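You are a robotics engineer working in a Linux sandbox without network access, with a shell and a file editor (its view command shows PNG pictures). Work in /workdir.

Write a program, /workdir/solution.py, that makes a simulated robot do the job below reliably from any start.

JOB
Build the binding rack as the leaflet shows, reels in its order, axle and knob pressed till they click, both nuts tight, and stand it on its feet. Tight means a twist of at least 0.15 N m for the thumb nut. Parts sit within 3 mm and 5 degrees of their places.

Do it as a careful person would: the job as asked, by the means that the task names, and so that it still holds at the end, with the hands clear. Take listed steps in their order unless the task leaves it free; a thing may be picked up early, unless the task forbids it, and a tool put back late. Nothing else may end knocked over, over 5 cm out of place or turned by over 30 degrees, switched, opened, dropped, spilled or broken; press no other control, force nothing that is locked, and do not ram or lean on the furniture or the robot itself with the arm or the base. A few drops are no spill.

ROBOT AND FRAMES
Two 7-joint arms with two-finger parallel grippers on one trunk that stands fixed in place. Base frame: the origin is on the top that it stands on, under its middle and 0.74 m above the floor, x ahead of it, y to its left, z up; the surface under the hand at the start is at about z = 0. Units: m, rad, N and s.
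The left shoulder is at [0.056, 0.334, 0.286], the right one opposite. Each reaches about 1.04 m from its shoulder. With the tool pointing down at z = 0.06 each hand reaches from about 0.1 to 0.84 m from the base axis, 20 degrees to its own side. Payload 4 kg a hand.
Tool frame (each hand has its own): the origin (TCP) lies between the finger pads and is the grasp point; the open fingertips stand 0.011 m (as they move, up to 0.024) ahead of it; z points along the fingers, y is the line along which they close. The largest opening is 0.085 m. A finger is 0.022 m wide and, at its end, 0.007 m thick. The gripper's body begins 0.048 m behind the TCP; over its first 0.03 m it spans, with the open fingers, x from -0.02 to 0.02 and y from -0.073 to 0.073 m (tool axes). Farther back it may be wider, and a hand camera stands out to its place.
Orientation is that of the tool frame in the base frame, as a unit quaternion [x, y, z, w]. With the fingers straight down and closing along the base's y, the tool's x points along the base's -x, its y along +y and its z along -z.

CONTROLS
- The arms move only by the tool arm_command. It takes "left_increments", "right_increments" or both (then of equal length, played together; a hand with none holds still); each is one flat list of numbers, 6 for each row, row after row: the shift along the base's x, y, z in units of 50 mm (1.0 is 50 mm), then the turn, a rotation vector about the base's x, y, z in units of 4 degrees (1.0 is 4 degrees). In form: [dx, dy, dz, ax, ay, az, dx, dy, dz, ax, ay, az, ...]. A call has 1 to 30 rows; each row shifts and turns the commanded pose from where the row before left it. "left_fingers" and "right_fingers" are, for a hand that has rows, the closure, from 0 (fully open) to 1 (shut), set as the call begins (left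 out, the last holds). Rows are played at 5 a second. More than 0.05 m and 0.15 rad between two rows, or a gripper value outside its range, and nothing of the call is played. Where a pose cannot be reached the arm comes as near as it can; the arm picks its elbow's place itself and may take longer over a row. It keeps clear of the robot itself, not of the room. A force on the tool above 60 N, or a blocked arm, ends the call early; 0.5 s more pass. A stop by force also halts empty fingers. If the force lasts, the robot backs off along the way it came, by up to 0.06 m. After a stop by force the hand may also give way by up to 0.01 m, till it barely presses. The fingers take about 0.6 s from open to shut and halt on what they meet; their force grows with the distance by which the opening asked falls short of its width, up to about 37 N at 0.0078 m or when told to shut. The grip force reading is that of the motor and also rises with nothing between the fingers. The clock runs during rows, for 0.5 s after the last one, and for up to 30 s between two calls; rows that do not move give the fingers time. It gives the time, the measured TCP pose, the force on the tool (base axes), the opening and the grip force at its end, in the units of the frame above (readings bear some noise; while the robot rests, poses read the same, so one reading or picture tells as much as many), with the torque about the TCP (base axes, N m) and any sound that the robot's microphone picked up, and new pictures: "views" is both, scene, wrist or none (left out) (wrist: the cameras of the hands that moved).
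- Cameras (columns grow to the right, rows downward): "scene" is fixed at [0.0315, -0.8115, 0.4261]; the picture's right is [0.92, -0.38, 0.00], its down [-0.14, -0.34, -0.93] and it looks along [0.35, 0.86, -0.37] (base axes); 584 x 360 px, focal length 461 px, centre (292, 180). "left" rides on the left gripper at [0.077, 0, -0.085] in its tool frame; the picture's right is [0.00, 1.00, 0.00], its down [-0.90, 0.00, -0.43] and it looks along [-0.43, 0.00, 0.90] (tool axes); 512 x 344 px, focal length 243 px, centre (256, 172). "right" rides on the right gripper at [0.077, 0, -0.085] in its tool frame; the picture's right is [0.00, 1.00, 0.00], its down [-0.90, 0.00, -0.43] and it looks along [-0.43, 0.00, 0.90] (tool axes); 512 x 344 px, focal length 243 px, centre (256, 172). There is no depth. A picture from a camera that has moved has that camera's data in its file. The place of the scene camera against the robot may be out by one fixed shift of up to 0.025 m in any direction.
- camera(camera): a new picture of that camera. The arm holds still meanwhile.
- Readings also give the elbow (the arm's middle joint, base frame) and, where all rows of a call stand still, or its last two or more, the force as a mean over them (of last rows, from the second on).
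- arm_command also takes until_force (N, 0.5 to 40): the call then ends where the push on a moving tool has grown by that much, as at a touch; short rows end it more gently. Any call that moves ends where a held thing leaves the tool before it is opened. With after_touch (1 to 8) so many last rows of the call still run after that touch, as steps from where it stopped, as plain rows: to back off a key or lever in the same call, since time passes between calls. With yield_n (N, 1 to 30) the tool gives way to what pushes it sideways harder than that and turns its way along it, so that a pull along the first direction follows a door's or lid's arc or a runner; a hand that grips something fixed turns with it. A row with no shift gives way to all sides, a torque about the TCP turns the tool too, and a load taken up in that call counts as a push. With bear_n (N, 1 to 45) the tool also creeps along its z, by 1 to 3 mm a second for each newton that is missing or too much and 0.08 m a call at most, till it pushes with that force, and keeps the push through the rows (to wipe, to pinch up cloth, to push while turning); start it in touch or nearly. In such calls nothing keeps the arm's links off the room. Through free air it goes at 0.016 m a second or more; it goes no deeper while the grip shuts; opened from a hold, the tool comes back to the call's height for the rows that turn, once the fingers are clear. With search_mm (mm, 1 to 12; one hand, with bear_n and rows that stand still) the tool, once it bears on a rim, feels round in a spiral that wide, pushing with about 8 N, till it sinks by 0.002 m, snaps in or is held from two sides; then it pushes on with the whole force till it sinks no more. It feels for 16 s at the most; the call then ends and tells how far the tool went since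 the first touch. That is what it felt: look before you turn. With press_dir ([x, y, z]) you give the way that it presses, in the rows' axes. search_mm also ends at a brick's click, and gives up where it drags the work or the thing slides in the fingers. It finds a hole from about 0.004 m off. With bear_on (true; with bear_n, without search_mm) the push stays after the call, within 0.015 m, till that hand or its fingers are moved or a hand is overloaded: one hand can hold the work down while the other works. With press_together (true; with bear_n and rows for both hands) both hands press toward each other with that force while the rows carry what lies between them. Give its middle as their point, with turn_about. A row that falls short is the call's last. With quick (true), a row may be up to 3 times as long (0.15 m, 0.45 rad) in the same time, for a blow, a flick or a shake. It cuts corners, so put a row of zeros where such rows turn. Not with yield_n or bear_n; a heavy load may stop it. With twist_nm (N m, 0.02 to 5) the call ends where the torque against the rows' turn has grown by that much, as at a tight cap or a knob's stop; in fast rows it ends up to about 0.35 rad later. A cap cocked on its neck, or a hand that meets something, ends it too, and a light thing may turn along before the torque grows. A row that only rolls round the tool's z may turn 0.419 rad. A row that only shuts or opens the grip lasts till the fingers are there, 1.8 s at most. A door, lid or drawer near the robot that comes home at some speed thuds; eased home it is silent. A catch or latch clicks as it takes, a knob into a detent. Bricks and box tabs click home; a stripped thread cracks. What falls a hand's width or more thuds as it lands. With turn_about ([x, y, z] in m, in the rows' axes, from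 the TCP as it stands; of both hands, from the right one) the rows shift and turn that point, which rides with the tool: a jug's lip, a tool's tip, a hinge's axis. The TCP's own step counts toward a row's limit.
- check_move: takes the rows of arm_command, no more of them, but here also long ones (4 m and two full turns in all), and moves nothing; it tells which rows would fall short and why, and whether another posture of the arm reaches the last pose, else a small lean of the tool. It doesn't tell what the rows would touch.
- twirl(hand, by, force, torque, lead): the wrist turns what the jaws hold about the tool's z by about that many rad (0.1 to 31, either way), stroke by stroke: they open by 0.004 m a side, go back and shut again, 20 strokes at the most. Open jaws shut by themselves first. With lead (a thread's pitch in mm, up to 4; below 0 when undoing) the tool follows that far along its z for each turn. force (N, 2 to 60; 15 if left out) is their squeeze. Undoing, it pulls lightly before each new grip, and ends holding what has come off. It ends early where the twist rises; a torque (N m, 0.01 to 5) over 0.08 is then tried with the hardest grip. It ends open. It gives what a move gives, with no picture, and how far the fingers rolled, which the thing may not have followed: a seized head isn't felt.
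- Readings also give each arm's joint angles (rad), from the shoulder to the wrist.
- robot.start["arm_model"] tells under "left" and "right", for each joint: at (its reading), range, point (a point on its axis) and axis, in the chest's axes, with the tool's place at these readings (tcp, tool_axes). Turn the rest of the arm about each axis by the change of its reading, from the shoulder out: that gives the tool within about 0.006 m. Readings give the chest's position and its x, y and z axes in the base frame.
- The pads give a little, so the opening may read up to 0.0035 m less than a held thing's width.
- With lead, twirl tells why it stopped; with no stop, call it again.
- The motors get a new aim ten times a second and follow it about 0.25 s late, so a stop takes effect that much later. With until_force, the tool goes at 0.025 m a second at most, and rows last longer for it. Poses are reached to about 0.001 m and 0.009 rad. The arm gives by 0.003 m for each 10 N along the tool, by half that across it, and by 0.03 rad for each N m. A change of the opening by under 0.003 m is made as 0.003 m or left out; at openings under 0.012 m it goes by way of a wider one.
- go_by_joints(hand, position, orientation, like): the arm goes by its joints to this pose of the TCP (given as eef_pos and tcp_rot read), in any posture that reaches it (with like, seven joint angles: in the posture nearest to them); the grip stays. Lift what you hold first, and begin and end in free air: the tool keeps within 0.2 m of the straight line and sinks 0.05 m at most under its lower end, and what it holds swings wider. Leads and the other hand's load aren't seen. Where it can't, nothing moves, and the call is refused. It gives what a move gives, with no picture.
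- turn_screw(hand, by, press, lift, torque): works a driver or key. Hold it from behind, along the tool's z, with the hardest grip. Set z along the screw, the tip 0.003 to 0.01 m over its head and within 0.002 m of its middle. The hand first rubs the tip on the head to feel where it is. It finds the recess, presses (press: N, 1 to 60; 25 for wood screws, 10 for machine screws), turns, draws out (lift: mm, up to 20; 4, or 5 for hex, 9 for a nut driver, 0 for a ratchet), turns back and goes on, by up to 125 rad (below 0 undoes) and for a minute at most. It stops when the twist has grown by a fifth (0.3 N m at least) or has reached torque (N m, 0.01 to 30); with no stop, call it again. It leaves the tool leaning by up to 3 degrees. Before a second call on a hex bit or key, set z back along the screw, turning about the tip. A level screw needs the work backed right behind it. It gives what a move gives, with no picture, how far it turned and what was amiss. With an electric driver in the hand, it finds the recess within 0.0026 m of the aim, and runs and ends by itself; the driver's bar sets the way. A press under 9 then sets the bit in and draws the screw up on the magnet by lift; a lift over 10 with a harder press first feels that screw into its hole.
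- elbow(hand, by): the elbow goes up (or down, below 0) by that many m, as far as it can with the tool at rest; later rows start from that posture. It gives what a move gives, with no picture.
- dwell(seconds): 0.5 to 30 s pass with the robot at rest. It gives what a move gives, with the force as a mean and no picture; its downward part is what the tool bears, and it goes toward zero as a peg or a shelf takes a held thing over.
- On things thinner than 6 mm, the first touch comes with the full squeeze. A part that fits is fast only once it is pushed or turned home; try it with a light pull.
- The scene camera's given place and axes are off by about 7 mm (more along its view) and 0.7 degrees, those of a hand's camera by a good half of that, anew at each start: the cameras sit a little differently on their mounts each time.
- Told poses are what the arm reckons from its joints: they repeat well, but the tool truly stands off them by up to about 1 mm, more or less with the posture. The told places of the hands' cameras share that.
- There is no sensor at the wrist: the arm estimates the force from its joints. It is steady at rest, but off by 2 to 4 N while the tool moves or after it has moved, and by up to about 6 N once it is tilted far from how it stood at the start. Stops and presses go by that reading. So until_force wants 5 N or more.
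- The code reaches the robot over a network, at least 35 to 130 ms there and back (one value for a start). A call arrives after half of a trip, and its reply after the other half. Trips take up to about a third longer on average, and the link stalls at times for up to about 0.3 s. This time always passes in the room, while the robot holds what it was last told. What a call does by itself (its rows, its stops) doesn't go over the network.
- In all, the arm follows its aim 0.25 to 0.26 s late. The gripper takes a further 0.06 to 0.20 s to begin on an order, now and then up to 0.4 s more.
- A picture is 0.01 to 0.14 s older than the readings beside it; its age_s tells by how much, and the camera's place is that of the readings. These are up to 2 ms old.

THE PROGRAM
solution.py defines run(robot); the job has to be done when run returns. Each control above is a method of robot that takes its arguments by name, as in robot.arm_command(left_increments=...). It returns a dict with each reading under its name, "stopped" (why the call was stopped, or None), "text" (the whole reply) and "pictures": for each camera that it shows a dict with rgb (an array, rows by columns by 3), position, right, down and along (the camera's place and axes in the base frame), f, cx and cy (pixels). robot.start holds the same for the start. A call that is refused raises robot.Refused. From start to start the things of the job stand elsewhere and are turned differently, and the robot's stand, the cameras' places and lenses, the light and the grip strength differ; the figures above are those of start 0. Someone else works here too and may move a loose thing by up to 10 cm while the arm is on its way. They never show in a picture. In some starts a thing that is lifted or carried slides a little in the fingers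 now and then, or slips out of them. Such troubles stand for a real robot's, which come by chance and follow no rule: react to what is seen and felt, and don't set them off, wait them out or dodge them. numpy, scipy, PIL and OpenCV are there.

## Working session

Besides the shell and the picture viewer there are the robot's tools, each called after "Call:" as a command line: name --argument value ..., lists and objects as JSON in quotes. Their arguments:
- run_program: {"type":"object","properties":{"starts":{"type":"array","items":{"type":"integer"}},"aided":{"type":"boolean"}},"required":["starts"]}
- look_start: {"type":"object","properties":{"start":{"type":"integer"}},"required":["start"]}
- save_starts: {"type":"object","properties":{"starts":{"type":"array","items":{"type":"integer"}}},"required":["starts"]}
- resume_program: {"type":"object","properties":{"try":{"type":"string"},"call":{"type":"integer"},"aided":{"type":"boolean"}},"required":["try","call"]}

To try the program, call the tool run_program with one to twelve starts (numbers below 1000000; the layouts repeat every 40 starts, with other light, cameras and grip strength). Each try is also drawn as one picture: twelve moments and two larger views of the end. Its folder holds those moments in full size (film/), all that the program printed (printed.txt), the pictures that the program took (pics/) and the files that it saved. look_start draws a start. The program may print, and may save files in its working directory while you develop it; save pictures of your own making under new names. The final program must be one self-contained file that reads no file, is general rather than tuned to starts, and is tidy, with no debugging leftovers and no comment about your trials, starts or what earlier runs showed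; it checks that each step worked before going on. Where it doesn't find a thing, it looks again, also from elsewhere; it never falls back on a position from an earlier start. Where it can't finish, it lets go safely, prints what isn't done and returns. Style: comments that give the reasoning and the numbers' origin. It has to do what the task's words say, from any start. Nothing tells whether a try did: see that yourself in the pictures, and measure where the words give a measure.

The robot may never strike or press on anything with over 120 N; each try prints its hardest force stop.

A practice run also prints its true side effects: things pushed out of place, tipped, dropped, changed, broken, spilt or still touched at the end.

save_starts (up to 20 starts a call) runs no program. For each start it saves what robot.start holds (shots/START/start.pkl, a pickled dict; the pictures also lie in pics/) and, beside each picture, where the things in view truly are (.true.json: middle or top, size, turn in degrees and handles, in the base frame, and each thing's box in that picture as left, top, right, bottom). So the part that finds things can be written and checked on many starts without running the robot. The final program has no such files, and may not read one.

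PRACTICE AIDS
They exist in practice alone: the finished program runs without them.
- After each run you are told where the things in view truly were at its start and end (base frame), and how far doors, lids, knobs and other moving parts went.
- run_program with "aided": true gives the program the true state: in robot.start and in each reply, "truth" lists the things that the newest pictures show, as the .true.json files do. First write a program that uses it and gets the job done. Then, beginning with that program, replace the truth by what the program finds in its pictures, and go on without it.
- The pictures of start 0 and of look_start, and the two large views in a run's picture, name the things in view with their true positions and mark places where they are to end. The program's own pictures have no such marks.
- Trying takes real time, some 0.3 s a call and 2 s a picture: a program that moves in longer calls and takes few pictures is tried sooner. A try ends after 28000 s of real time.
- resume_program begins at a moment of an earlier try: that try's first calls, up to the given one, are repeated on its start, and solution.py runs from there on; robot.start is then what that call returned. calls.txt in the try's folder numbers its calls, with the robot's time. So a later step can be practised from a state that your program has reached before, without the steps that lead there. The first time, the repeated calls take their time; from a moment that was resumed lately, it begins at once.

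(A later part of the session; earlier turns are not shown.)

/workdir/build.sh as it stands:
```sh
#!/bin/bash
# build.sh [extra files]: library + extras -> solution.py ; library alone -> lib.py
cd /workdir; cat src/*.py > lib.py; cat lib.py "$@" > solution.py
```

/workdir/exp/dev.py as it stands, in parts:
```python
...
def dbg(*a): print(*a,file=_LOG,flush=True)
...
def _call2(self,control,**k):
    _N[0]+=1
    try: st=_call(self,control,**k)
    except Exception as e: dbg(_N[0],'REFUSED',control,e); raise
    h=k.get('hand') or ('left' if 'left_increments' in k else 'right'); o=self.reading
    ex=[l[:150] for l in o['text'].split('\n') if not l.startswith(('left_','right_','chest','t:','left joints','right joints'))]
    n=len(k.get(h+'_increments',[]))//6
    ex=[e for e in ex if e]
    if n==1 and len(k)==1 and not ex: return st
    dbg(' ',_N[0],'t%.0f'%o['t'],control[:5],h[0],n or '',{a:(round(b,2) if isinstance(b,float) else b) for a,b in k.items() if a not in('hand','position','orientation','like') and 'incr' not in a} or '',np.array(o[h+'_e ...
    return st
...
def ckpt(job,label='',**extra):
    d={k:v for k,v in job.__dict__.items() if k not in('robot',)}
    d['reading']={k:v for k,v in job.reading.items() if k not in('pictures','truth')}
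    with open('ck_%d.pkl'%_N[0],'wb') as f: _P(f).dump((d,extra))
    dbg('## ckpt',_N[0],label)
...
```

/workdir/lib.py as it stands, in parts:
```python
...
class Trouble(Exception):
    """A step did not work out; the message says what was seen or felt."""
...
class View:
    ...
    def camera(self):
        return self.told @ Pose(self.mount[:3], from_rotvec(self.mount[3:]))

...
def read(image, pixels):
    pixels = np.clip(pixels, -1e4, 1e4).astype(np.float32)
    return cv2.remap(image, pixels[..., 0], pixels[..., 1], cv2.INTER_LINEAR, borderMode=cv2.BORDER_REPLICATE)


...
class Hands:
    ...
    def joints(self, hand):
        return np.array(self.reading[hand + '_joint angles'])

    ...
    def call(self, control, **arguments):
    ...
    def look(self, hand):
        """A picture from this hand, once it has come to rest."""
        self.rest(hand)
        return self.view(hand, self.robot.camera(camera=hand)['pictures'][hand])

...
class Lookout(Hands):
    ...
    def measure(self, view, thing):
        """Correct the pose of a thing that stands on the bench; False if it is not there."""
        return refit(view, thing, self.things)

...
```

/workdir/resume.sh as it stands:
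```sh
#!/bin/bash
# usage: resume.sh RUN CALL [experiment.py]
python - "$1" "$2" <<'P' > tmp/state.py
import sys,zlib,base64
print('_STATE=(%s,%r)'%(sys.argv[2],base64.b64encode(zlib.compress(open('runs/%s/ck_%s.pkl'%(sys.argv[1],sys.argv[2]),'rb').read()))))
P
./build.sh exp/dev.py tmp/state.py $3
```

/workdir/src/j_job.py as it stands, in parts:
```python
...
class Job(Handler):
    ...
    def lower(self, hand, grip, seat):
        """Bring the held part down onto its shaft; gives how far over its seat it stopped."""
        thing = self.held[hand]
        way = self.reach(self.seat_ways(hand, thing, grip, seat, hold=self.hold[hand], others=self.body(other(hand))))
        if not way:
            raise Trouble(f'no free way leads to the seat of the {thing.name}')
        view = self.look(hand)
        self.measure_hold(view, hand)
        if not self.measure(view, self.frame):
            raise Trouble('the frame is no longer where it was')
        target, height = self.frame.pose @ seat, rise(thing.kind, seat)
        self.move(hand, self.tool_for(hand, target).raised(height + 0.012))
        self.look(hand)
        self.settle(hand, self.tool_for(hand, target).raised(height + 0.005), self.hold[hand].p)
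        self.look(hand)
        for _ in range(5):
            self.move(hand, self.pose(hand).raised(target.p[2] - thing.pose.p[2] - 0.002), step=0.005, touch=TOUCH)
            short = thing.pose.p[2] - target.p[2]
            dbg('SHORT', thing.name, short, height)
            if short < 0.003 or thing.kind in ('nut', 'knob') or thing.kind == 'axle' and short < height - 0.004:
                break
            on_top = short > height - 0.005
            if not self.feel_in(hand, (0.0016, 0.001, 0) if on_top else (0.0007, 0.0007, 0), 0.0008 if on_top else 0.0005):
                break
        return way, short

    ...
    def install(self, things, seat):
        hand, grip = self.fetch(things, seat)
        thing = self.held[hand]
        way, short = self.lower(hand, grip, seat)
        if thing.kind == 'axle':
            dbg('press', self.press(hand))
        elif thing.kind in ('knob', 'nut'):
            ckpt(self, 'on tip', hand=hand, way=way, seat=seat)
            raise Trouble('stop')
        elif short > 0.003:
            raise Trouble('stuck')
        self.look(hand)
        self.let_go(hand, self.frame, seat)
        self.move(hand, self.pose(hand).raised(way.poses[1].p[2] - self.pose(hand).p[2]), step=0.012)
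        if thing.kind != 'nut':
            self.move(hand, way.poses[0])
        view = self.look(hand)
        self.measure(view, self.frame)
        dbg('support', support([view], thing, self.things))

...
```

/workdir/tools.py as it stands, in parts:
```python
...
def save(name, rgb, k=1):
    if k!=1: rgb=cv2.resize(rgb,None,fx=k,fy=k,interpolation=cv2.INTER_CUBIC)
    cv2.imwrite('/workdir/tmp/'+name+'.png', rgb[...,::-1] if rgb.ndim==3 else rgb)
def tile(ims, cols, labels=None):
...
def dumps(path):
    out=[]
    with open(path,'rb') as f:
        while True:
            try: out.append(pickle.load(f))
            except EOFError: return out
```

```bash
cd /workdir && grep -v "^  [0-9]* t.*arm_c" runs/018_start2/dev.txt | cut -c1-200 | head -50; ls runs/018_start2 runs/018_start2/pics | tr '\n' ' '
```

```text
## ckpt 526 install
== take sleeve [0.4185 0.4289 0.016 ] left lean 38 side -85 cost 0.19
  527 t727 go_by l   [0.4216 0.3899 0.2319] F [ 4.8 -1.6 -3.1] w 0.0328 dq 0.01 
    measure v529 sleeve True 55/0.95 55/0.95 55/0.95 moved [-0.7 -0.1 -0. ] turn [ 0.  0. -0.] est-true [-0.2 -0.2 -0.5] tilt 0
    measure v532 sleeve True 55/1.00 55/1.00 55/1.00 moved [ 0.4 -0.1 -0. ] turn [ 0. -0. -0.] est-true [ 0.2 -0.4 -0.5] tilt 0
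## ckpt 539 lower
  540 t742 go_by l   [0.4229 0.1622 0.3372] F [ 3.6 -0.3 -2.7] w 0.0177 dq 0.03 
  541 t744 go_by l   [ 0.2926 -0.0268  0.3383] F [ 3.5  0.4 -3.5] w 0.0177 dq 0.02 
    measure_hold v543 sleeve True 38/0.95 40/0.95 40/0.95 moved [ 1.  -0.1  0.6] turn [ 0.6 -0.8 -0. ] est-true [-0.1 -0.2  0.2] tilt 0
    measure v543 frame True 50/0.96 51/0.86 51/0.86 moved [ 0.9 -0.1 -0. ] turn [-0. -0. -0.] est-true [-0.5  0.3  0. ] tilt 0 dyaw 0.3
SHORT sleeve 0.09613784772703131 0.114
HOP [0.3 0.7 0. ] [ 0.3  0.2 -0.1]
HOP [-1.   0.1  0. ] [-0.2  0.2 -0.1]
HOP [ 0.5 -0.9  0. ] [ 0.4 -0.4 -2.8]
SHORT sleeve 0.000551628085486297 0.114
    measure v562 frame True 49/0.92 49/0.84 51/0.82 moved [-0.4  0.  -0. ] turn [-0.  -0.  -0.3] est-true [-0.9  0.3  0. ] tilt 0 dyaw 0.0
support 0.8909090909090909
## ckpt 562 install
== take cheek [0.2139 0.1144 0.    ] left lean 25 side -85 cost 0.20
  564 t776 go_by l   [0.1395 0.1197 0.1585] F [ 3.1 -0.8 -1.5] w 0.0497 dq 0.01 
    measure v566 cheek True 93/1.00 93/1.00 93/1.00 moved [ 0.2 -0.6 -0. ] turn [ 0. -0.  0.] est-true [0.2 0.3 0. ] tilt 0 dyaw 0.5
    measure v569 cheek True 95/0.93 95/0.93 95/0.93 moved [-0.1  0.1 -0. ] turn [-0.   0.  -0.1] est-true [0.1 0.3 0. ] tilt 0 dyaw 0.4
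## ckpt 576 lower
  577 t792 go_by l   [0.2565 0.0221 0.2754] F [-0.4 -0.7 -2. ] w 0.0359 dq 0.02 
  578 t793 go_by l   [0.3518 0.0652 0.2795] F [ 2.5 -0.1 -3.6] w 0.0359 dq 0.04 
    measure_hold v580 cheek True 85/0.91 85/0.89 85/0.89 moved [-0.1  0.7 -0.3] turn [ 0.3 -0.1  0.2] est-true [ 0.4  0.6 -0.5] tilt 0 dyaw -0.6
    measure v580 frame False 0/0.00 0/0.00 0/0.00 moved [-0.  0.  0.] turn [0. 0. 0.] est-true [-0.9  0.3  0. ] tilt 0 dyaw 0.0
Traceback (most recent call last):
  File "solution.py", line 1579, in install
    way, short = self.lower(hand, grip, seat)
                 ~~~~~~~~~~^^^^^^^^^^^^^^^^^^
  File "solution.py", line 1682, in g
    ckpt(self,name,a=a); return f(self,*a,**k)
                                ~^^^^^^^^^^^^^
  File "solution.py", line 1535, in lower
    raise Trouble('the frame is no longer where it was')
<run_path>.Trouble: the frame is no longer where it was

real 1332 s, cpu 3 s
runs/018_start2: calls.txt ck_526.pkl ck_539.pkl ck_562.pkl ck_576.pkl dev.txt film film.png pics printed.txt solution.py start.pkl views.pkl  runs/018_start2/pics: 573_left.json 573_left.png 576_left.json 576_left.png 579_left.json 579_left.png 591_left.json 591_left.png 594_left.json 594_left.png 598_left.json 598_left.png 605_left.json 605_left.png 610_left.json 610_left.png 615_left.json 615_left.png 618_left.json 618_left.png 629_left.json 629_left.png 
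```

View /workdir/runs/018_start2/film.png

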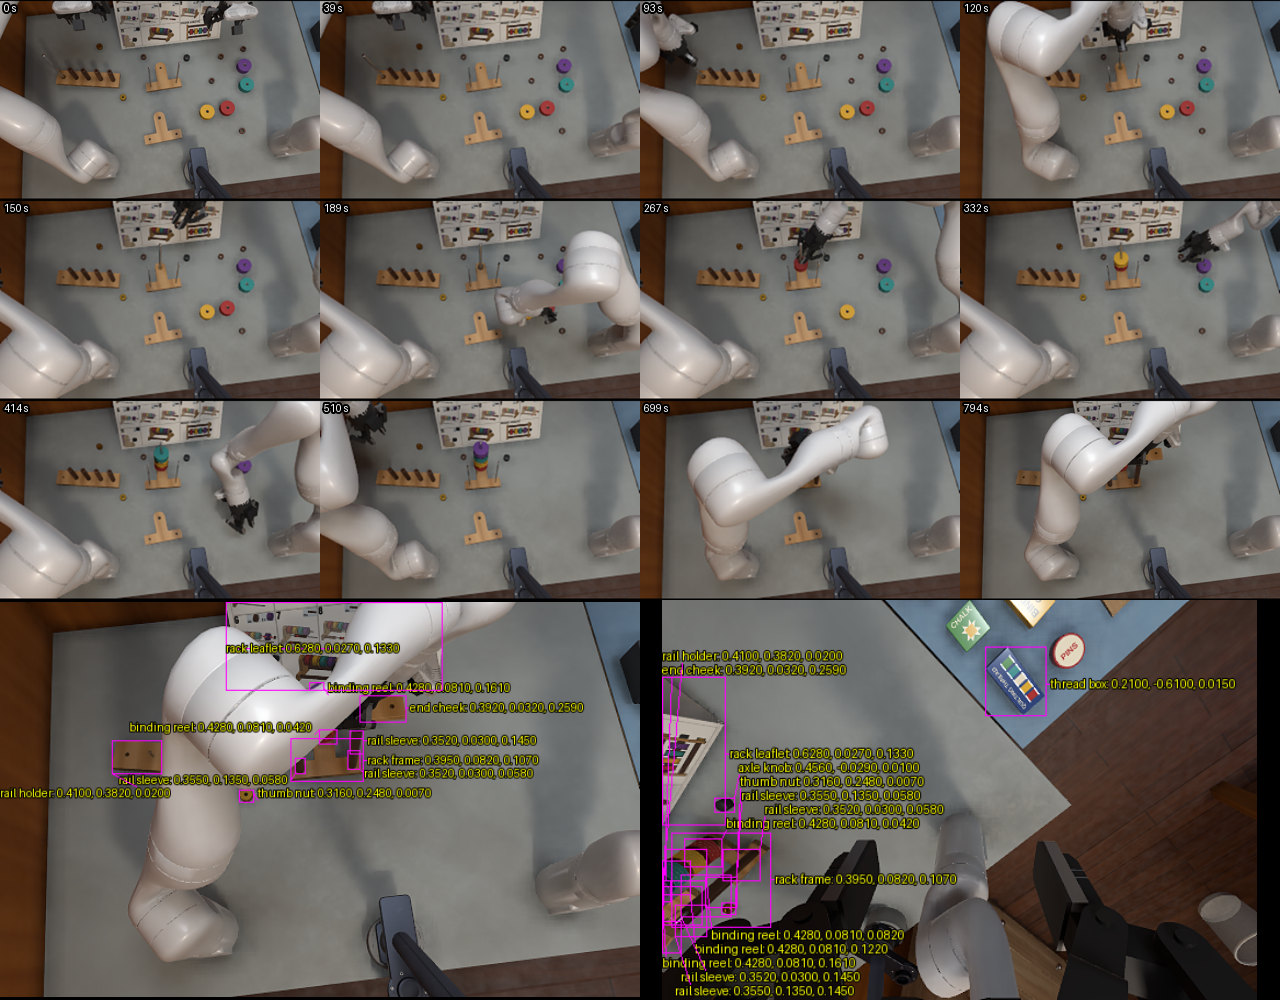

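```bash
cd /workdir && cat > tmp/v.py <<'E'
import sys
from tools import *
# v.py RUN cols scale n1 n2 ... : tiles dumped views by call number (or negative index)
run,cols,k=sys.argv[1],int(sys.argv[2]),float(sys.argv[3])
D=dumps('runs/%s/views.pkl'%run)
ims=[];L=[]
for a in sys.argv[4:]:
    n=int(a); r=D[n] if n<0 else next(r for r in D if r['n']==n)
    ims.append(cv2.resize(r['picture']['rgb'],None,fx=k,fy=k,interpolation=cv2.INTER_CUBIC)); L.append(r['n'])
save('a',tile(ims,cols,L))
E
./py tmp/v.py 018_start2 2 1.5 543 -6 -5 562 569 580
```

```text
(no output)
```

View /workdir/tmp/a.png

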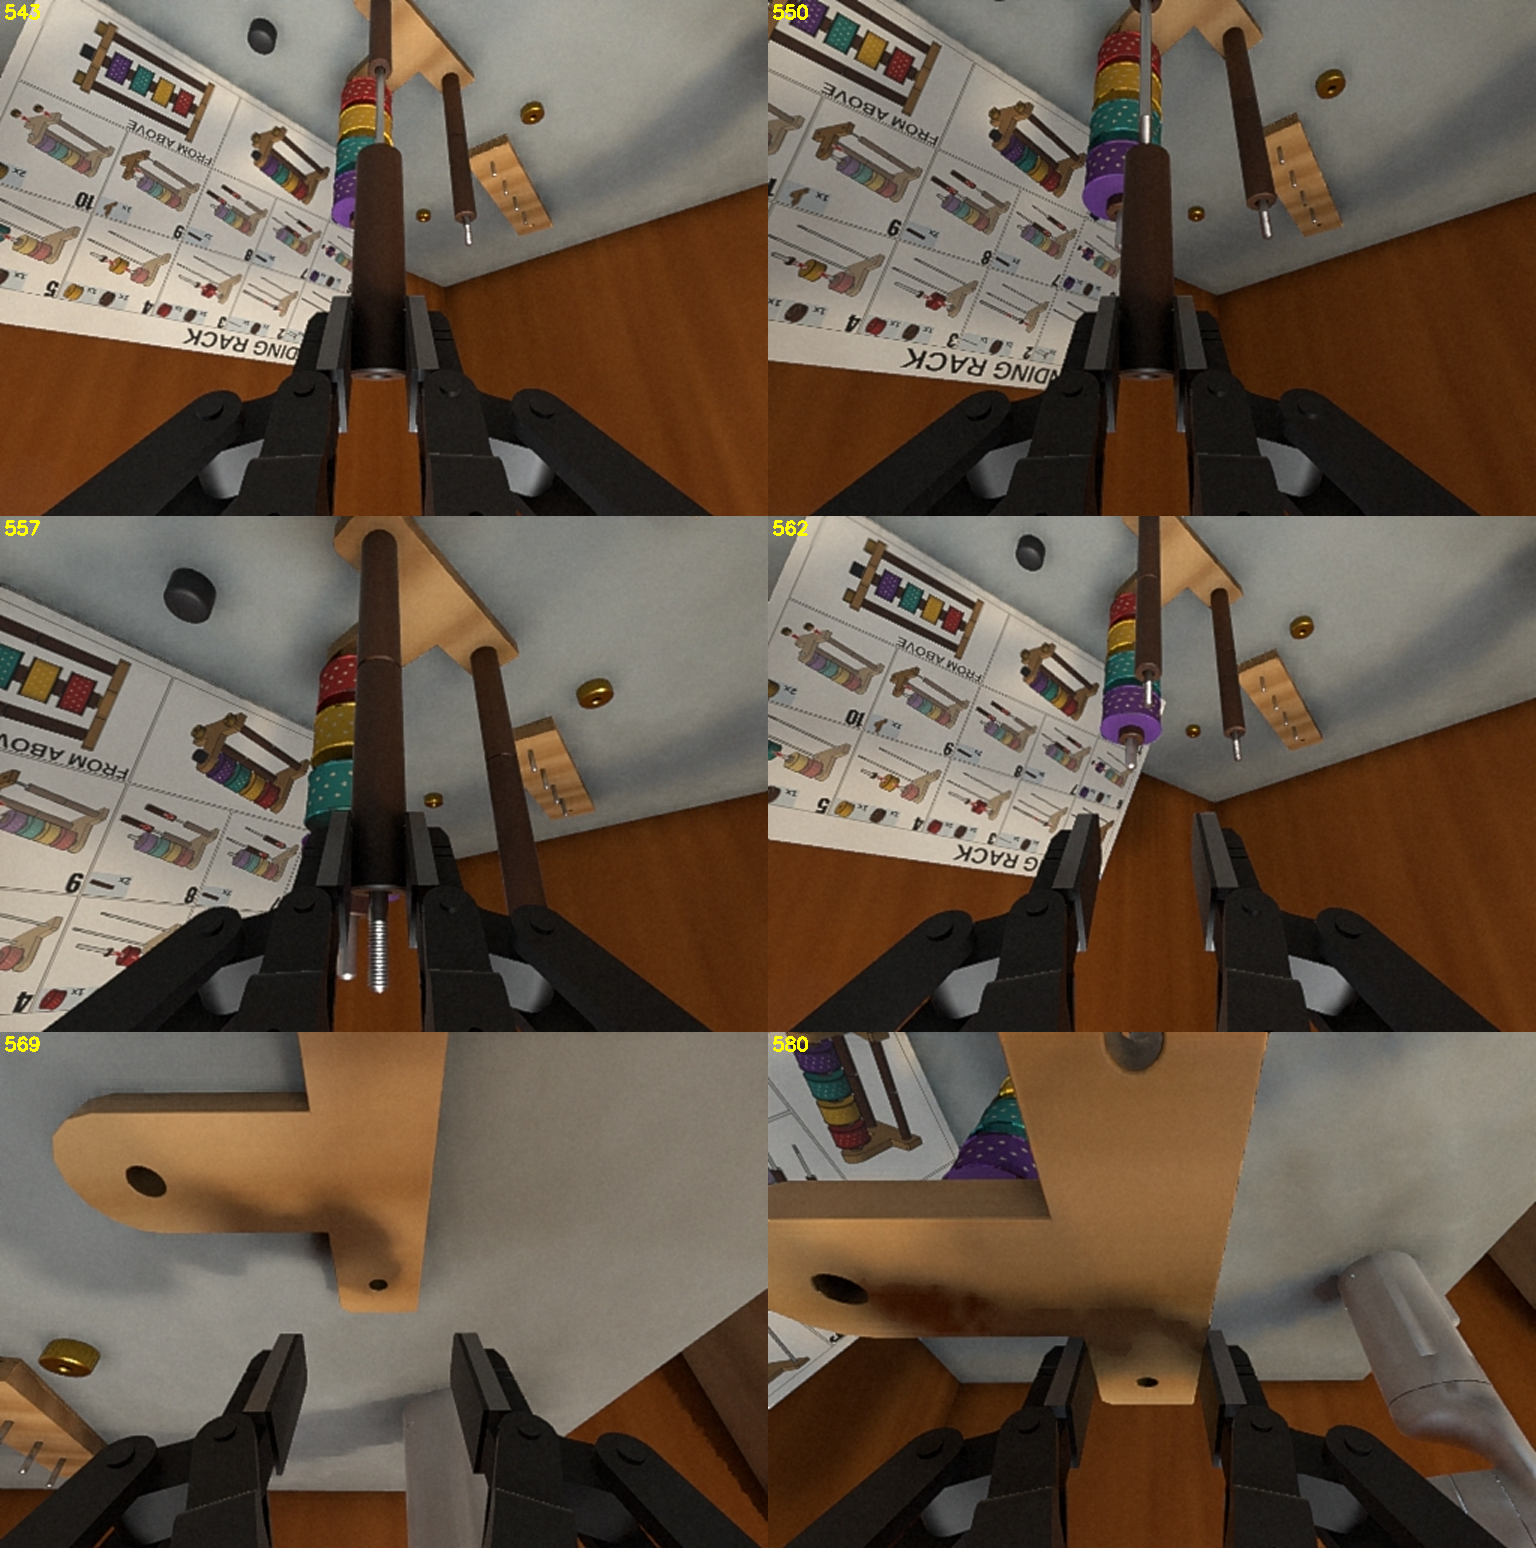

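```bash
cd /workdir && python - <<'E'
s=open('src/j_job.py').read()
s=s.replace("""        if not self.measure(view, self.frame):
            raise Trouble('the frame is no longer where it was')
        target""","""        if not self.measure(view, self.frame) and thing.kind != 'cheek':
            raise Trouble('the frame is no longer where it was')
        target""")
s=s.replace("""            ckpt(self, 'on tip', hand=hand, way=way, seat=seat)
            raise Trouble('stop')
""","""            ckpt(self, 'on tip', hand=hand, way=way, seat=seat)
            self.look(hand)
            self.robot.camera(camera='scene')
            for k in range(2):
                self.call('twirl', hand=hand, by=6.3, lead=1.0, torque=0.05)
                dbg(self.reading['text'])
                self.look(hand)
                dbg([t for t in self.robot._truth if 'nut' in t['name'] or 'frame' in t['name']])
            raise Trouble('stop')
""")
open('src/j_job.py','w').write(s)
E
./resume.sh 017_start2 526
```

```text
(no output)
```

Call:
resume_program --try "017_start2" --call 526 --aided true

```text
start 2: the program ran to its end; ended at 902 s after 106 calls; force stops 0; side effects: none; picture: runs/019_start2/film.png
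truly, at the start (base frame, m): rack frame middle [0.39, 0.083, 0.107], turned -87.0 degrees; spacer ring middle [0.471, -0.274, 0.005], turned 38.0 degrees; binding reel middle [0.221, -0.153, 0.015], turned 92.0 degrees; spacer ring middle [0.345, -0.116, 0.005], turned 119.0 degrees; binding reel middle [0.214, -0.072, 0.015], turned -110.0 degrees; spacer ring middle [0.484, 0.149, 0.005], turned 7.0 degrees; binding reel middle [0.306, -0.248, 0.015], turned -67.0 degrees; spacer ring middle [0.127, -0.198, 0.005], turned -21.0 degrees; binding reel middle [0.388, -0.256, 0.015], turned 0.0 degrees; spacer ring middle [0.447, -0.173, 0.005], turned 167.0 degrees; rail sleeve middle [0.419, 0.429, 0.06], turned -100.0 degrees; rail sleeve middle [0.41, 0.38, 0.06], turned -100.0 degrees; rail sleeve middle [0.401, 0.33, 0.06], turned -100.0 degrees; rail sleeve middle [0.392, 0.281, 0.06], turned -100.0 degrees; end cheek middle [0.181, 0.111, 0.007], turned -86.0 degrees; reel axle middle [0.429, 0.481, 0.11], turned -100.0 degrees
truly, at the end (base frame, m): rack frame middle [0.393, 0.079, 0.107], turned -94.0 degrees; binding reel middle [0.426, 0.077, 0.042], turned -77.0 degrees; binding reel middle [0.426, 0.077, 0.082], turned -157.0 degrees; binding reel middle [0.427, 0.077, 0.122], turned -130.0 degrees; binding reel middle [0.426, 0.077, 0.161], turned -4.0 degrees; rail sleeve middle [0.349, 0.03, 0.145], turned -159.0 degrees; rail sleeve middle [0.356, 0.134, 0.145], turned -144.0 degrees; rail sleeve middle [0.348, 0.03, 0.058], turned 153.0 degrees; rail sleeve middle [0.356, 0.135, 0.058], turned 3.0 degrees; end cheek middle [0.394, 0.079, 0.194], turned -94.0 degrees; reel axle middle [0.426, 0.077, 0.108], turned -154.0 degrees; thumb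 nut middle [0.356, 0.134, 0.213], turned 20.0 degrees; thumb nut middle [0.316, 0.248, 0.007], turned 114.0 degrees; axle knob middle [0.456, -0.029, 0.01], turned 110.0 degrees; rack leaflet middle [0.628, 0.027, 0.133], turned -90.0 degrees; rail holder middle [0.409, 0.382, 0.02], turned -101.0 degrees
EXC <run_path>.Trouble: stop
```

```bash
cd /workdir && grep -v "^  [0-9]* t.*\(arm_c\|go_by\)" runs/019_start2/dev.txt | grep -v "^left\|^right\|^chest" | cut -c1-400 | head -90
```

```text
## ckpt 526 install
== take sleeve [0.4185 0.4289 0.016 ] left lean 38 side -85 cost 0.19
    measure v529 sleeve True 55/0.93 55/0.93 55/0.93 moved [-0.7  0.1 -0. ] turn [ 0.  0. -0.] est-true [-0.2 -0.1 -0.5] tilt 0
    measure v532 sleeve True 55/0.93 55/0.93 55/0.93 moved [ 0.4 -0.1 -0. ] turn [ 0.  0. -0.] est-true [ 0.2 -0.2 -0.5] tilt 0
## ckpt 539 lower
    measure_hold v543 sleeve True 40/0.97 41/0.98 41/0.90 moved [-0.3  0.3 -0.1] turn [ 0.6 -0.4  0. ] est-true [-0.2  0.1  0. ] tilt 0
    measure v543 frame True 51/0.90 51/0.90 51/0.92 moved [ 0.6 -0.1  0. ] turn [ 0.  0. -0.] est-true [-0.8  0.2  0. ] tilt 0 dyaw 0.3
SHORT sleeve 0.0002094456593817462 0.114
    measure v558 frame True 50/0.94 50/0.88 51/0.84 moved [ 0.1 -0.3 -0. ] turn [ 0.  -0.   0.1] est-true [-0.7 -0.   0. ] tilt 0 dyaw 0.5
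support 0.8909090909090909
## ckpt 558 install
== take cheek [0.2139 0.1144 0.    ] left lean 25 side -85 cost 0.21
    measure v562 cheek True 93/0.99 93/0.99 93/0.99 moved [ 0.2 -0.4 -0. ] turn [0. 0. 0.] est-true [0.3 0.4 0. ] tilt 0 dyaw 0.5
    measure v565 cheek True 95/0.94 95/0.94 95/0.94 moved [-0.1  0.1 -0. ] turn [-0. -0. -0.] est-true [0.1 0.5 0. ] tilt 0 dyaw 0.5
## ckpt 572 lower
    measure_hold v576 cheek True 84/0.88 84/0.88 84/0.88 moved [-0.1  0.5 -0.4] turn [ 0.3 -0.2  0. ] est-true [-0.1  0.9 -0.2] tilt 0 dyaw -0.4
    measure v576 frame False 0/0.00 0/0.00 0/0.00 moved [-0.  0.  0.] turn [0. 0. 0.] est-true [-0.7 -0.   0. ] tilt 0 dyaw 0.5
SHORT cheek 0.00043494763743148757 0.026999999999999996
    measure v593 frame True 18/1.00 20/0.65 18/0.78 moved [-0.2 -0.3 -0. ] turn [ 0. -0.  0.] est-true [-0.9 -0.4  0. ] tilt 0 dyaw 0.5
support 0.625
## ckpt 593 install
== take nut [0.5528 0.3304 0.    ] left lean 0 side -15 cost 0.21
    measure v598 nut True 29/0.79 29/0.69 29/0.72 moved [ 0.6 -0.5 -0. ] turn [0. 0. 0.] est-true [ 0.4 -0.1 -0.5] tilt 0
    measure v601 nut True 29/0.79 29/0.83 29/0.76 moved [-0.   0.2 -0. ] turn [-0.  0.  0.] est-true [ 0.3  0.1 -0.5] tilt 0
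## ckpt 612 lower
    measure_hold v615 nut True 17/1.00 17/1.00 17/1.00 moved [-0.9  1.2 -2.3] turn [-0.1 -0.1 -0. ] est-true [-0.9  0.9 -1.9] tilt 1
    measure v615 frame True 15/0.93 15/0.93 15/0.93 moved [-0.1 -0.1 -0. ] turn [-0.  -0.  -0.4] est-true [-0.9 -0.4  0. ] tilt 0 dyaw 0.0
SHORT nut 0.009532411822255588 0.012999999999999984
## ckpt 623 on tip
  627 t871 twirl l  {'by': 6.3, 'lead': 1.0, 'torque': 0.05} [0.3564 0.1343 0.2414] F [-1.  -0.2 -1.1] w 0.0372  ['fingers rolled: 6.301', 'strokes: 4']
t: 871.3
fingers rolled: 6.301
strokes: 4
[{'name': 'rack frame', 'centre': [0.396, 0.079, 0.107], 'size': [0.144, 0.118, 0.215], 'yaw': -93.0, 'tilt': 0, 'foot_top_z': [0.0, 0.215]}, {'name': 'thumb nut', 'centre': [0.358, 0.133, 0.214], 'size': [0.026, 0.026, 0.013], 'yaw': 21.0, 'tilt': 0, 'foot_top_z': [0.208, 0.221]}, {'name': 'thumb nut', 'centre': [0.316, 0.248, 0.007], 'size': [0.026, 0.026, 0.013], 'yaw': 114.0, 'tilt': 0, 'foot_
  630 t901 twirl l  {'by': 6.3, 'lead': 1.0, 'torque': 0.05} [0.3565 0.1356 0.2411] F [ 0.3  0.3 -0.8] w 0.0359  ['fingers rolled: 6.301', 'strokes: 3']
t: 901.2
fingers rolled: 6.301
strokes: 3
[{'name': 'rack frame', 'centre': [0.393, 0.079, 0.107], 'size': [0.144, 0.118, 0.215], 'yaw': -94.0, 'tilt': 0, 'foot_top_z': [0.0, 0.215]}, {'name': 'thumb nut', 'centre': [0.356, 0.134, 0.213], 'size': [0.026, 0.026, 0.013], 'yaw': 20.0, 'tilt': 0, 'foot_top_z': [0.207, 0.22]}, {'name': 'thumb nut', 'centre': [0.316, 0.248, 0.007], 'size': [0.026, 0.026, 0.013], 'yaw': 114.0, 'tilt': 0, 'foot_t
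Traceback (most recent call last):
  File "solution.py", line 1606, in build
    self.install([t for t in self.all(kind) if t.carrier is not self.frame and t.colour == colour], seat)
    ~~~~~~~~~~~~^^^^^^^^^^^^^^^^^^^^^^^^^^^^^^^^^^^^^^^^^^^^^^^^^^^^^^^^^^^^^^^^^^^^^^^^^^^^^^^^^^^^^^^^^
  File "solution.py", line 1689, in g
    ckpt(self,name,a=a); return f(self,*a,**k)
                                ~^^^^^^^^^^^^^
  File "solution.py", line 1591, in install
    raise Trouble('stop')
<run_path>.Trouble: stop

real 824 s, cpu 3 s
```

```bash
cd /workdir && sed -i "s|dbg(' ',_N\[0\],'t%.0f'%o\['t'\],|dbg(' ',_N[0],'t%.0f'%o['t'],'r%.0f'%(_tm.time()-_T0),|" exp/dev.py && cat > exp/x.py <<'E'
def tr(job,*names):
    job.robot.camera(camera='scene')
    dbg('TRUE',[(t['name'][-5:],t['centre'],t['yaw'],t['tilt'],t['foot_top_z']) for t in job.robot._truth if any(n in t['name'] for n in names)])
def experiment(job,extra):
    hand=extra['hand']; job.held[hand]=None
    for k in range(4):
        st=job.call('twirl',hand=hand,by=20,lead=1.0,torque=0.25)
        dbg(job.joints(hand), job.reading[hand+'_torque'])
        tr(job,'nut','frame')
        if 'why' in job.reading['text'] or st or 'twist' in job.reading['text']: break
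    job.look(hand)
E
./resume.sh 019_start2 623 exp/x.py
```

```text
(no output)
```

Call:
resume_program --try "019_start2" --call 623 --aided true

```text
start 2: the program ran to its end; ended at 957 s after 6 calls; force stops 0; side effects: br nut0 is still touched; picture: runs/020_start2/film.png
truly, at the start (base frame, m): rack frame middle [0.39, 0.083, 0.107], turned -87.0 degrees; spacer ring middle [0.471, -0.274, 0.005], turned 38.0 degrees; binding reel middle [0.221, -0.153, 0.015], turned 92.0 degrees; spacer ring middle [0.345, -0.116, 0.005], turned 119.0 degrees; binding reel middle [0.214, -0.072, 0.015], turned -110.0 degrees; spacer ring middle [0.484, 0.149, 0.005], turned 7.0 degrees; binding reel middle [0.306, -0.248, 0.015], turned -67.0 degrees; spacer ring middle [0.127, -0.198, 0.005], turned -21.0 degrees; binding reel middle [0.388, -0.256, 0.015], turned 0.0 degrees; spacer ring middle [0.447, -0.173, 0.005], turned 167.0 degrees; rail sleeve middle [0.419, 0.429, 0.06], turned -100.0 degrees; rail sleeve middle [0.41, 0.38, 0.06], turned -100.0 degrees; rail sleeve middle [0.401, 0.33, 0.06], turned -100.0 degrees; rail sleeve middle [0.392, 0.281, 0.06], turned -100.0 degrees; end cheek middle [0.181, 0.111, 0.007], turned -86.0 degrees; reel axle middle [0.429, 0.481, 0.11], turned -100.0 degrees
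truly, at the end (base frame, m): rack frame middle [0.397, 0.077, 0.107], turned -102.0 degrees; binding reel middle [0.43, 0.07, 0.042], turned -85.0 degrees; binding reel middle [0.429, 0.07, 0.082], turned -165.0 degrees; binding reel middle [0.43, 0.07, 0.122], turned -138.0 degrees; binding reel middle [0.43, 0.07, 0.161], turned -12.0 degrees; rail sleeve middle [0.346, 0.035, 0.145], turned -167.0 degrees; rail sleeve middle [0.368, 0.137, 0.145], turned -152.0 degrees; rail sleeve middle [0.346, 0.035, 0.058], turned 145.0 degrees; rail sleeve middle [0.369, 0.137, 0.058], turned -5.0 degrees; end cheek middle [0.397, 0.077, 0.195], turned -102.0 degrees; reel axle middle [0.43, 0.07, 0.108], turned -162.0 degrees; thumb nut middle [0.368, 0.137, 0.211], turned -20.0 degrees; thumb nut middle [0.316, 0.248, 0.007], turned 114.0 degrees; axle knob middle [0.456, -0.029, 0.01], turned 110.0 degrees; rack leaflet middle [0.628, 0.027, 0.133], turned -90.0 degrees; rail holder middle [0.409, 0.382, 0.02], turned -101.0 degrees
```

```bash
cd /workdir; cat runs/020_start2/dev.txt | cut -c1-500 | head -50
```

```text
  624 t897 r649 twirl l  {'by': 20, 'lead': 1.0, 'torque': 0.25} [0.3571 0.1362 0.2394] F [ 1.2 -0.4  0.9] w 0.0372  ['fingers rolled: 15.184', 'strokes: 6']
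[ 0.045  0.234 -0.634  1.876  0.15   1.068  2.672] [0.14, 0.12, 0.22]
TRUE [('frame', [0.394, 0.081, 0.107], -94.0, 0, [0.0, 0.215]), ('b nut', [0.357, 0.136, 0.213], -128.0, 0, [0.206, 0.219]), ('b nut', [0.316, 0.248, 0.007], 114.0, 0, [0.0, 0.013])]
  626 t956 r1094 twirl l  {'by': 20, 'lead': 1.0, 'torque': 0.25} [0.3589 0.1362 0.2415] F [1.5 0.2 0.2] w 0.0  ['fingers rolled: 10.647', 'strokes: 4', 'stopped: the grip shut on nothing']
[-0.173  0.304 -0.946  1.866  0.284  1.096  0.611] [0.06, 0.2, 0.16]
TRUE [('frame', [0.397, 0.077, 0.107], -102.0, 0, [0.0, 0.215]), ('b nut', [0.368, 0.137, 0.211], -20.0, 0, [0.205, 0.218]), ('b nut', [0.316, 0.248, 0.007], 114.0, 0, [0.0, 0.013])]
real 1109 s, cpu 1 s
```

```bash
cd /workdir && sed -n '/ckpt 593/,/ckpt 623/p' runs/019_start2/dev.txt | cut -c1-260; tail -12 runs/020_start2/calls.txt | cut -c1-300; ./py tmp/v.py 019_start2 2 1.5 601 615 -4 -3 -2 -1; ./py - <<'E'
from tools import *
for r in dumps('runs/019_start2/views.pkl')[-6:]:
    print(r['n'],r['p'],[(t['centre'],t['tilt']) for t in r['truth'] if 'nut' in t['name']])
E
```

```text
## ckpt 593 install
== take nut [0.5528 0.3304 0.    ] left lean 0 side -15 cost 0.21
  594 t804 arm_c l 1 {'left_fingers': 0.53} [0.3532 0.0639 0.2803] F [ 2.  -0.5 -2.3] w 0.0403  
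  595 t807 go_by l   [0.4823 0.1626 0.2414] F [-0.1 -1.1 -1.6] w 0.0403 dq 0.01 
  596 t809 go_by l   [0.5525 0.3308 0.157 ] F [ 1.  -0.5 -0.8] w 0.0403 dq 0.01 
    measure v598 nut True 29/0.79 29/0.69 29/0.72 moved [ 0.6 -0.5 -0. ] turn [0. 0. 0.] est-true [ 0.4 -0.1 -0.5] tilt 0
  599 t811 arm_c l 7  [0.5533 0.3304 0.072 ] F [ 0.6  0.5 -0.9] w 0.0403  
    measure v601 nut True 29/0.79 29/0.83 29/0.76 moved [-0.   0.2 -0. ] turn [-0.  0.  0.] est-true [ 0.3  0.1 -0.5] tilt 0
  602 t814 arm_c l 4  [0.5535 0.3297 0.0395] F [ 1.6 -0.2  0.1] w 0.0403  
  603 t815 arm_c l 6 {'until_force': 10.0} [0.5538 0.3297 0.0269] F [ 0.1 -0.3  0.8] w 0.0403  
  604 t816 arm_c l 3  [0.5535 0.3301 0.0266] F [ 0.9  0.2 -0.6] w 0.0403  
  606 t818 arm_c l 2  [0.5522 0.3304 0.0281] F [ 1.  -0.2 -1.2] w 0.0403  
  608 t820 arm_c l 2  [0.5537 0.3302 0.0274] F [ 1.3  0.5 -1.1] w 0.0403  
  610 t822 arm_c l 1 {'left_fingers': 1.0} [0.5537 0.3302 0.0275] F [ 1.4  0.5 -0.7] w 0.0252  
  611 t824 arm_c l 6  [0.5535 0.3301 0.0723] F [ 1.  -0.5 -1.2] w 0.0252  
  612 t826 arm_c l 7  [0.5539 0.3297 0.1568] F [ 0.7 -0.2 -2.3] w 0.0252  
## ckpt 612 lower
  613 t828 go_by l   [0.3535 0.1335 0.2794] F [ 1.8 -0.5 -1.4] w 0.0252 dq 0.03 
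    measure_hold v615 nut True 17/1.00 17/1.00 17/1.00 moved [-0.9  1.2 -2.3] turn [-0.1 -0.1 -0. ] est-true [-0.9  0.9 -1.9] tilt 1
    measure v615 frame True 15/0.93 15/0.93 15/0.93 moved [-0.1 -0.1 -0. ] turn [-0.  -0.  -0.4] est-true [-0.9 -0.4  0. ] tilt 0 dyaw 0.0
  616 t830 arm_c l 4  [0.3554 0.1332 0.2569] F [-0.2  0.6 -0.8] w 0.0252  
  619 t832 arm_c l 3  [0.3552 0.1329 0.2494] F [-0.7  0.9 -0.5] w 0.0252  
  623 t835 arm_c l 6 {'until_force': 7.0} [0.3555 0.1325 0.2413] F [-0.2  1.  -0.8] w 0.0239  ["stopped in row 4 (left hand): the force on the tool changed by as much as was asked; the commanded pose now lies on the row's line, as far along as th"]
SHORT nut 0.009532411822255588 0.012999999999999984
## ckpt 623 on tip
618 831.0 s camera
619 832.2 s arm_command
620 832.9 s arm_command
621 833.7 s arm_command
622 833.8 s camera
623 835.2 s arm_command
624 897.0 s twirl
625 897.0 s camera
626 955.6 s twirl
627 955.7 s camera
628 956.5 s arm_command
629 956.5 s camera
615 [0.3534 0.1335 0.2794] [([0.353, 0.134, 0.258], 1), ([0.316, 0.248, 0.007], 0)]
618 [0.3554 0.1332 0.2569] [([0.355, 0.133, 0.236], 0), ([0.316, 0.248, 0.007], 0)]
622 [0.3552 0.1329 0.2497] [([0.355, 0.133, 0.229], 1), ([0.316, 0.248, 0.007], 0)]
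625 [0.3557 0.1324 0.2415] [([0.356, 0.133, 0.221], 4), ([0.316, 0.248, 0.007], 0)]
629 [0.3564 0.1343 0.2414] [([0.358, 0.133, 0.214], 0), ([0.316, 0.248, 0.007], 0)]
632 [0.3565 0.1356 0.241 ] [([0.356, 0.134, 0.213], 0), ([0.316, 0.248, 0.007], 0)]
```

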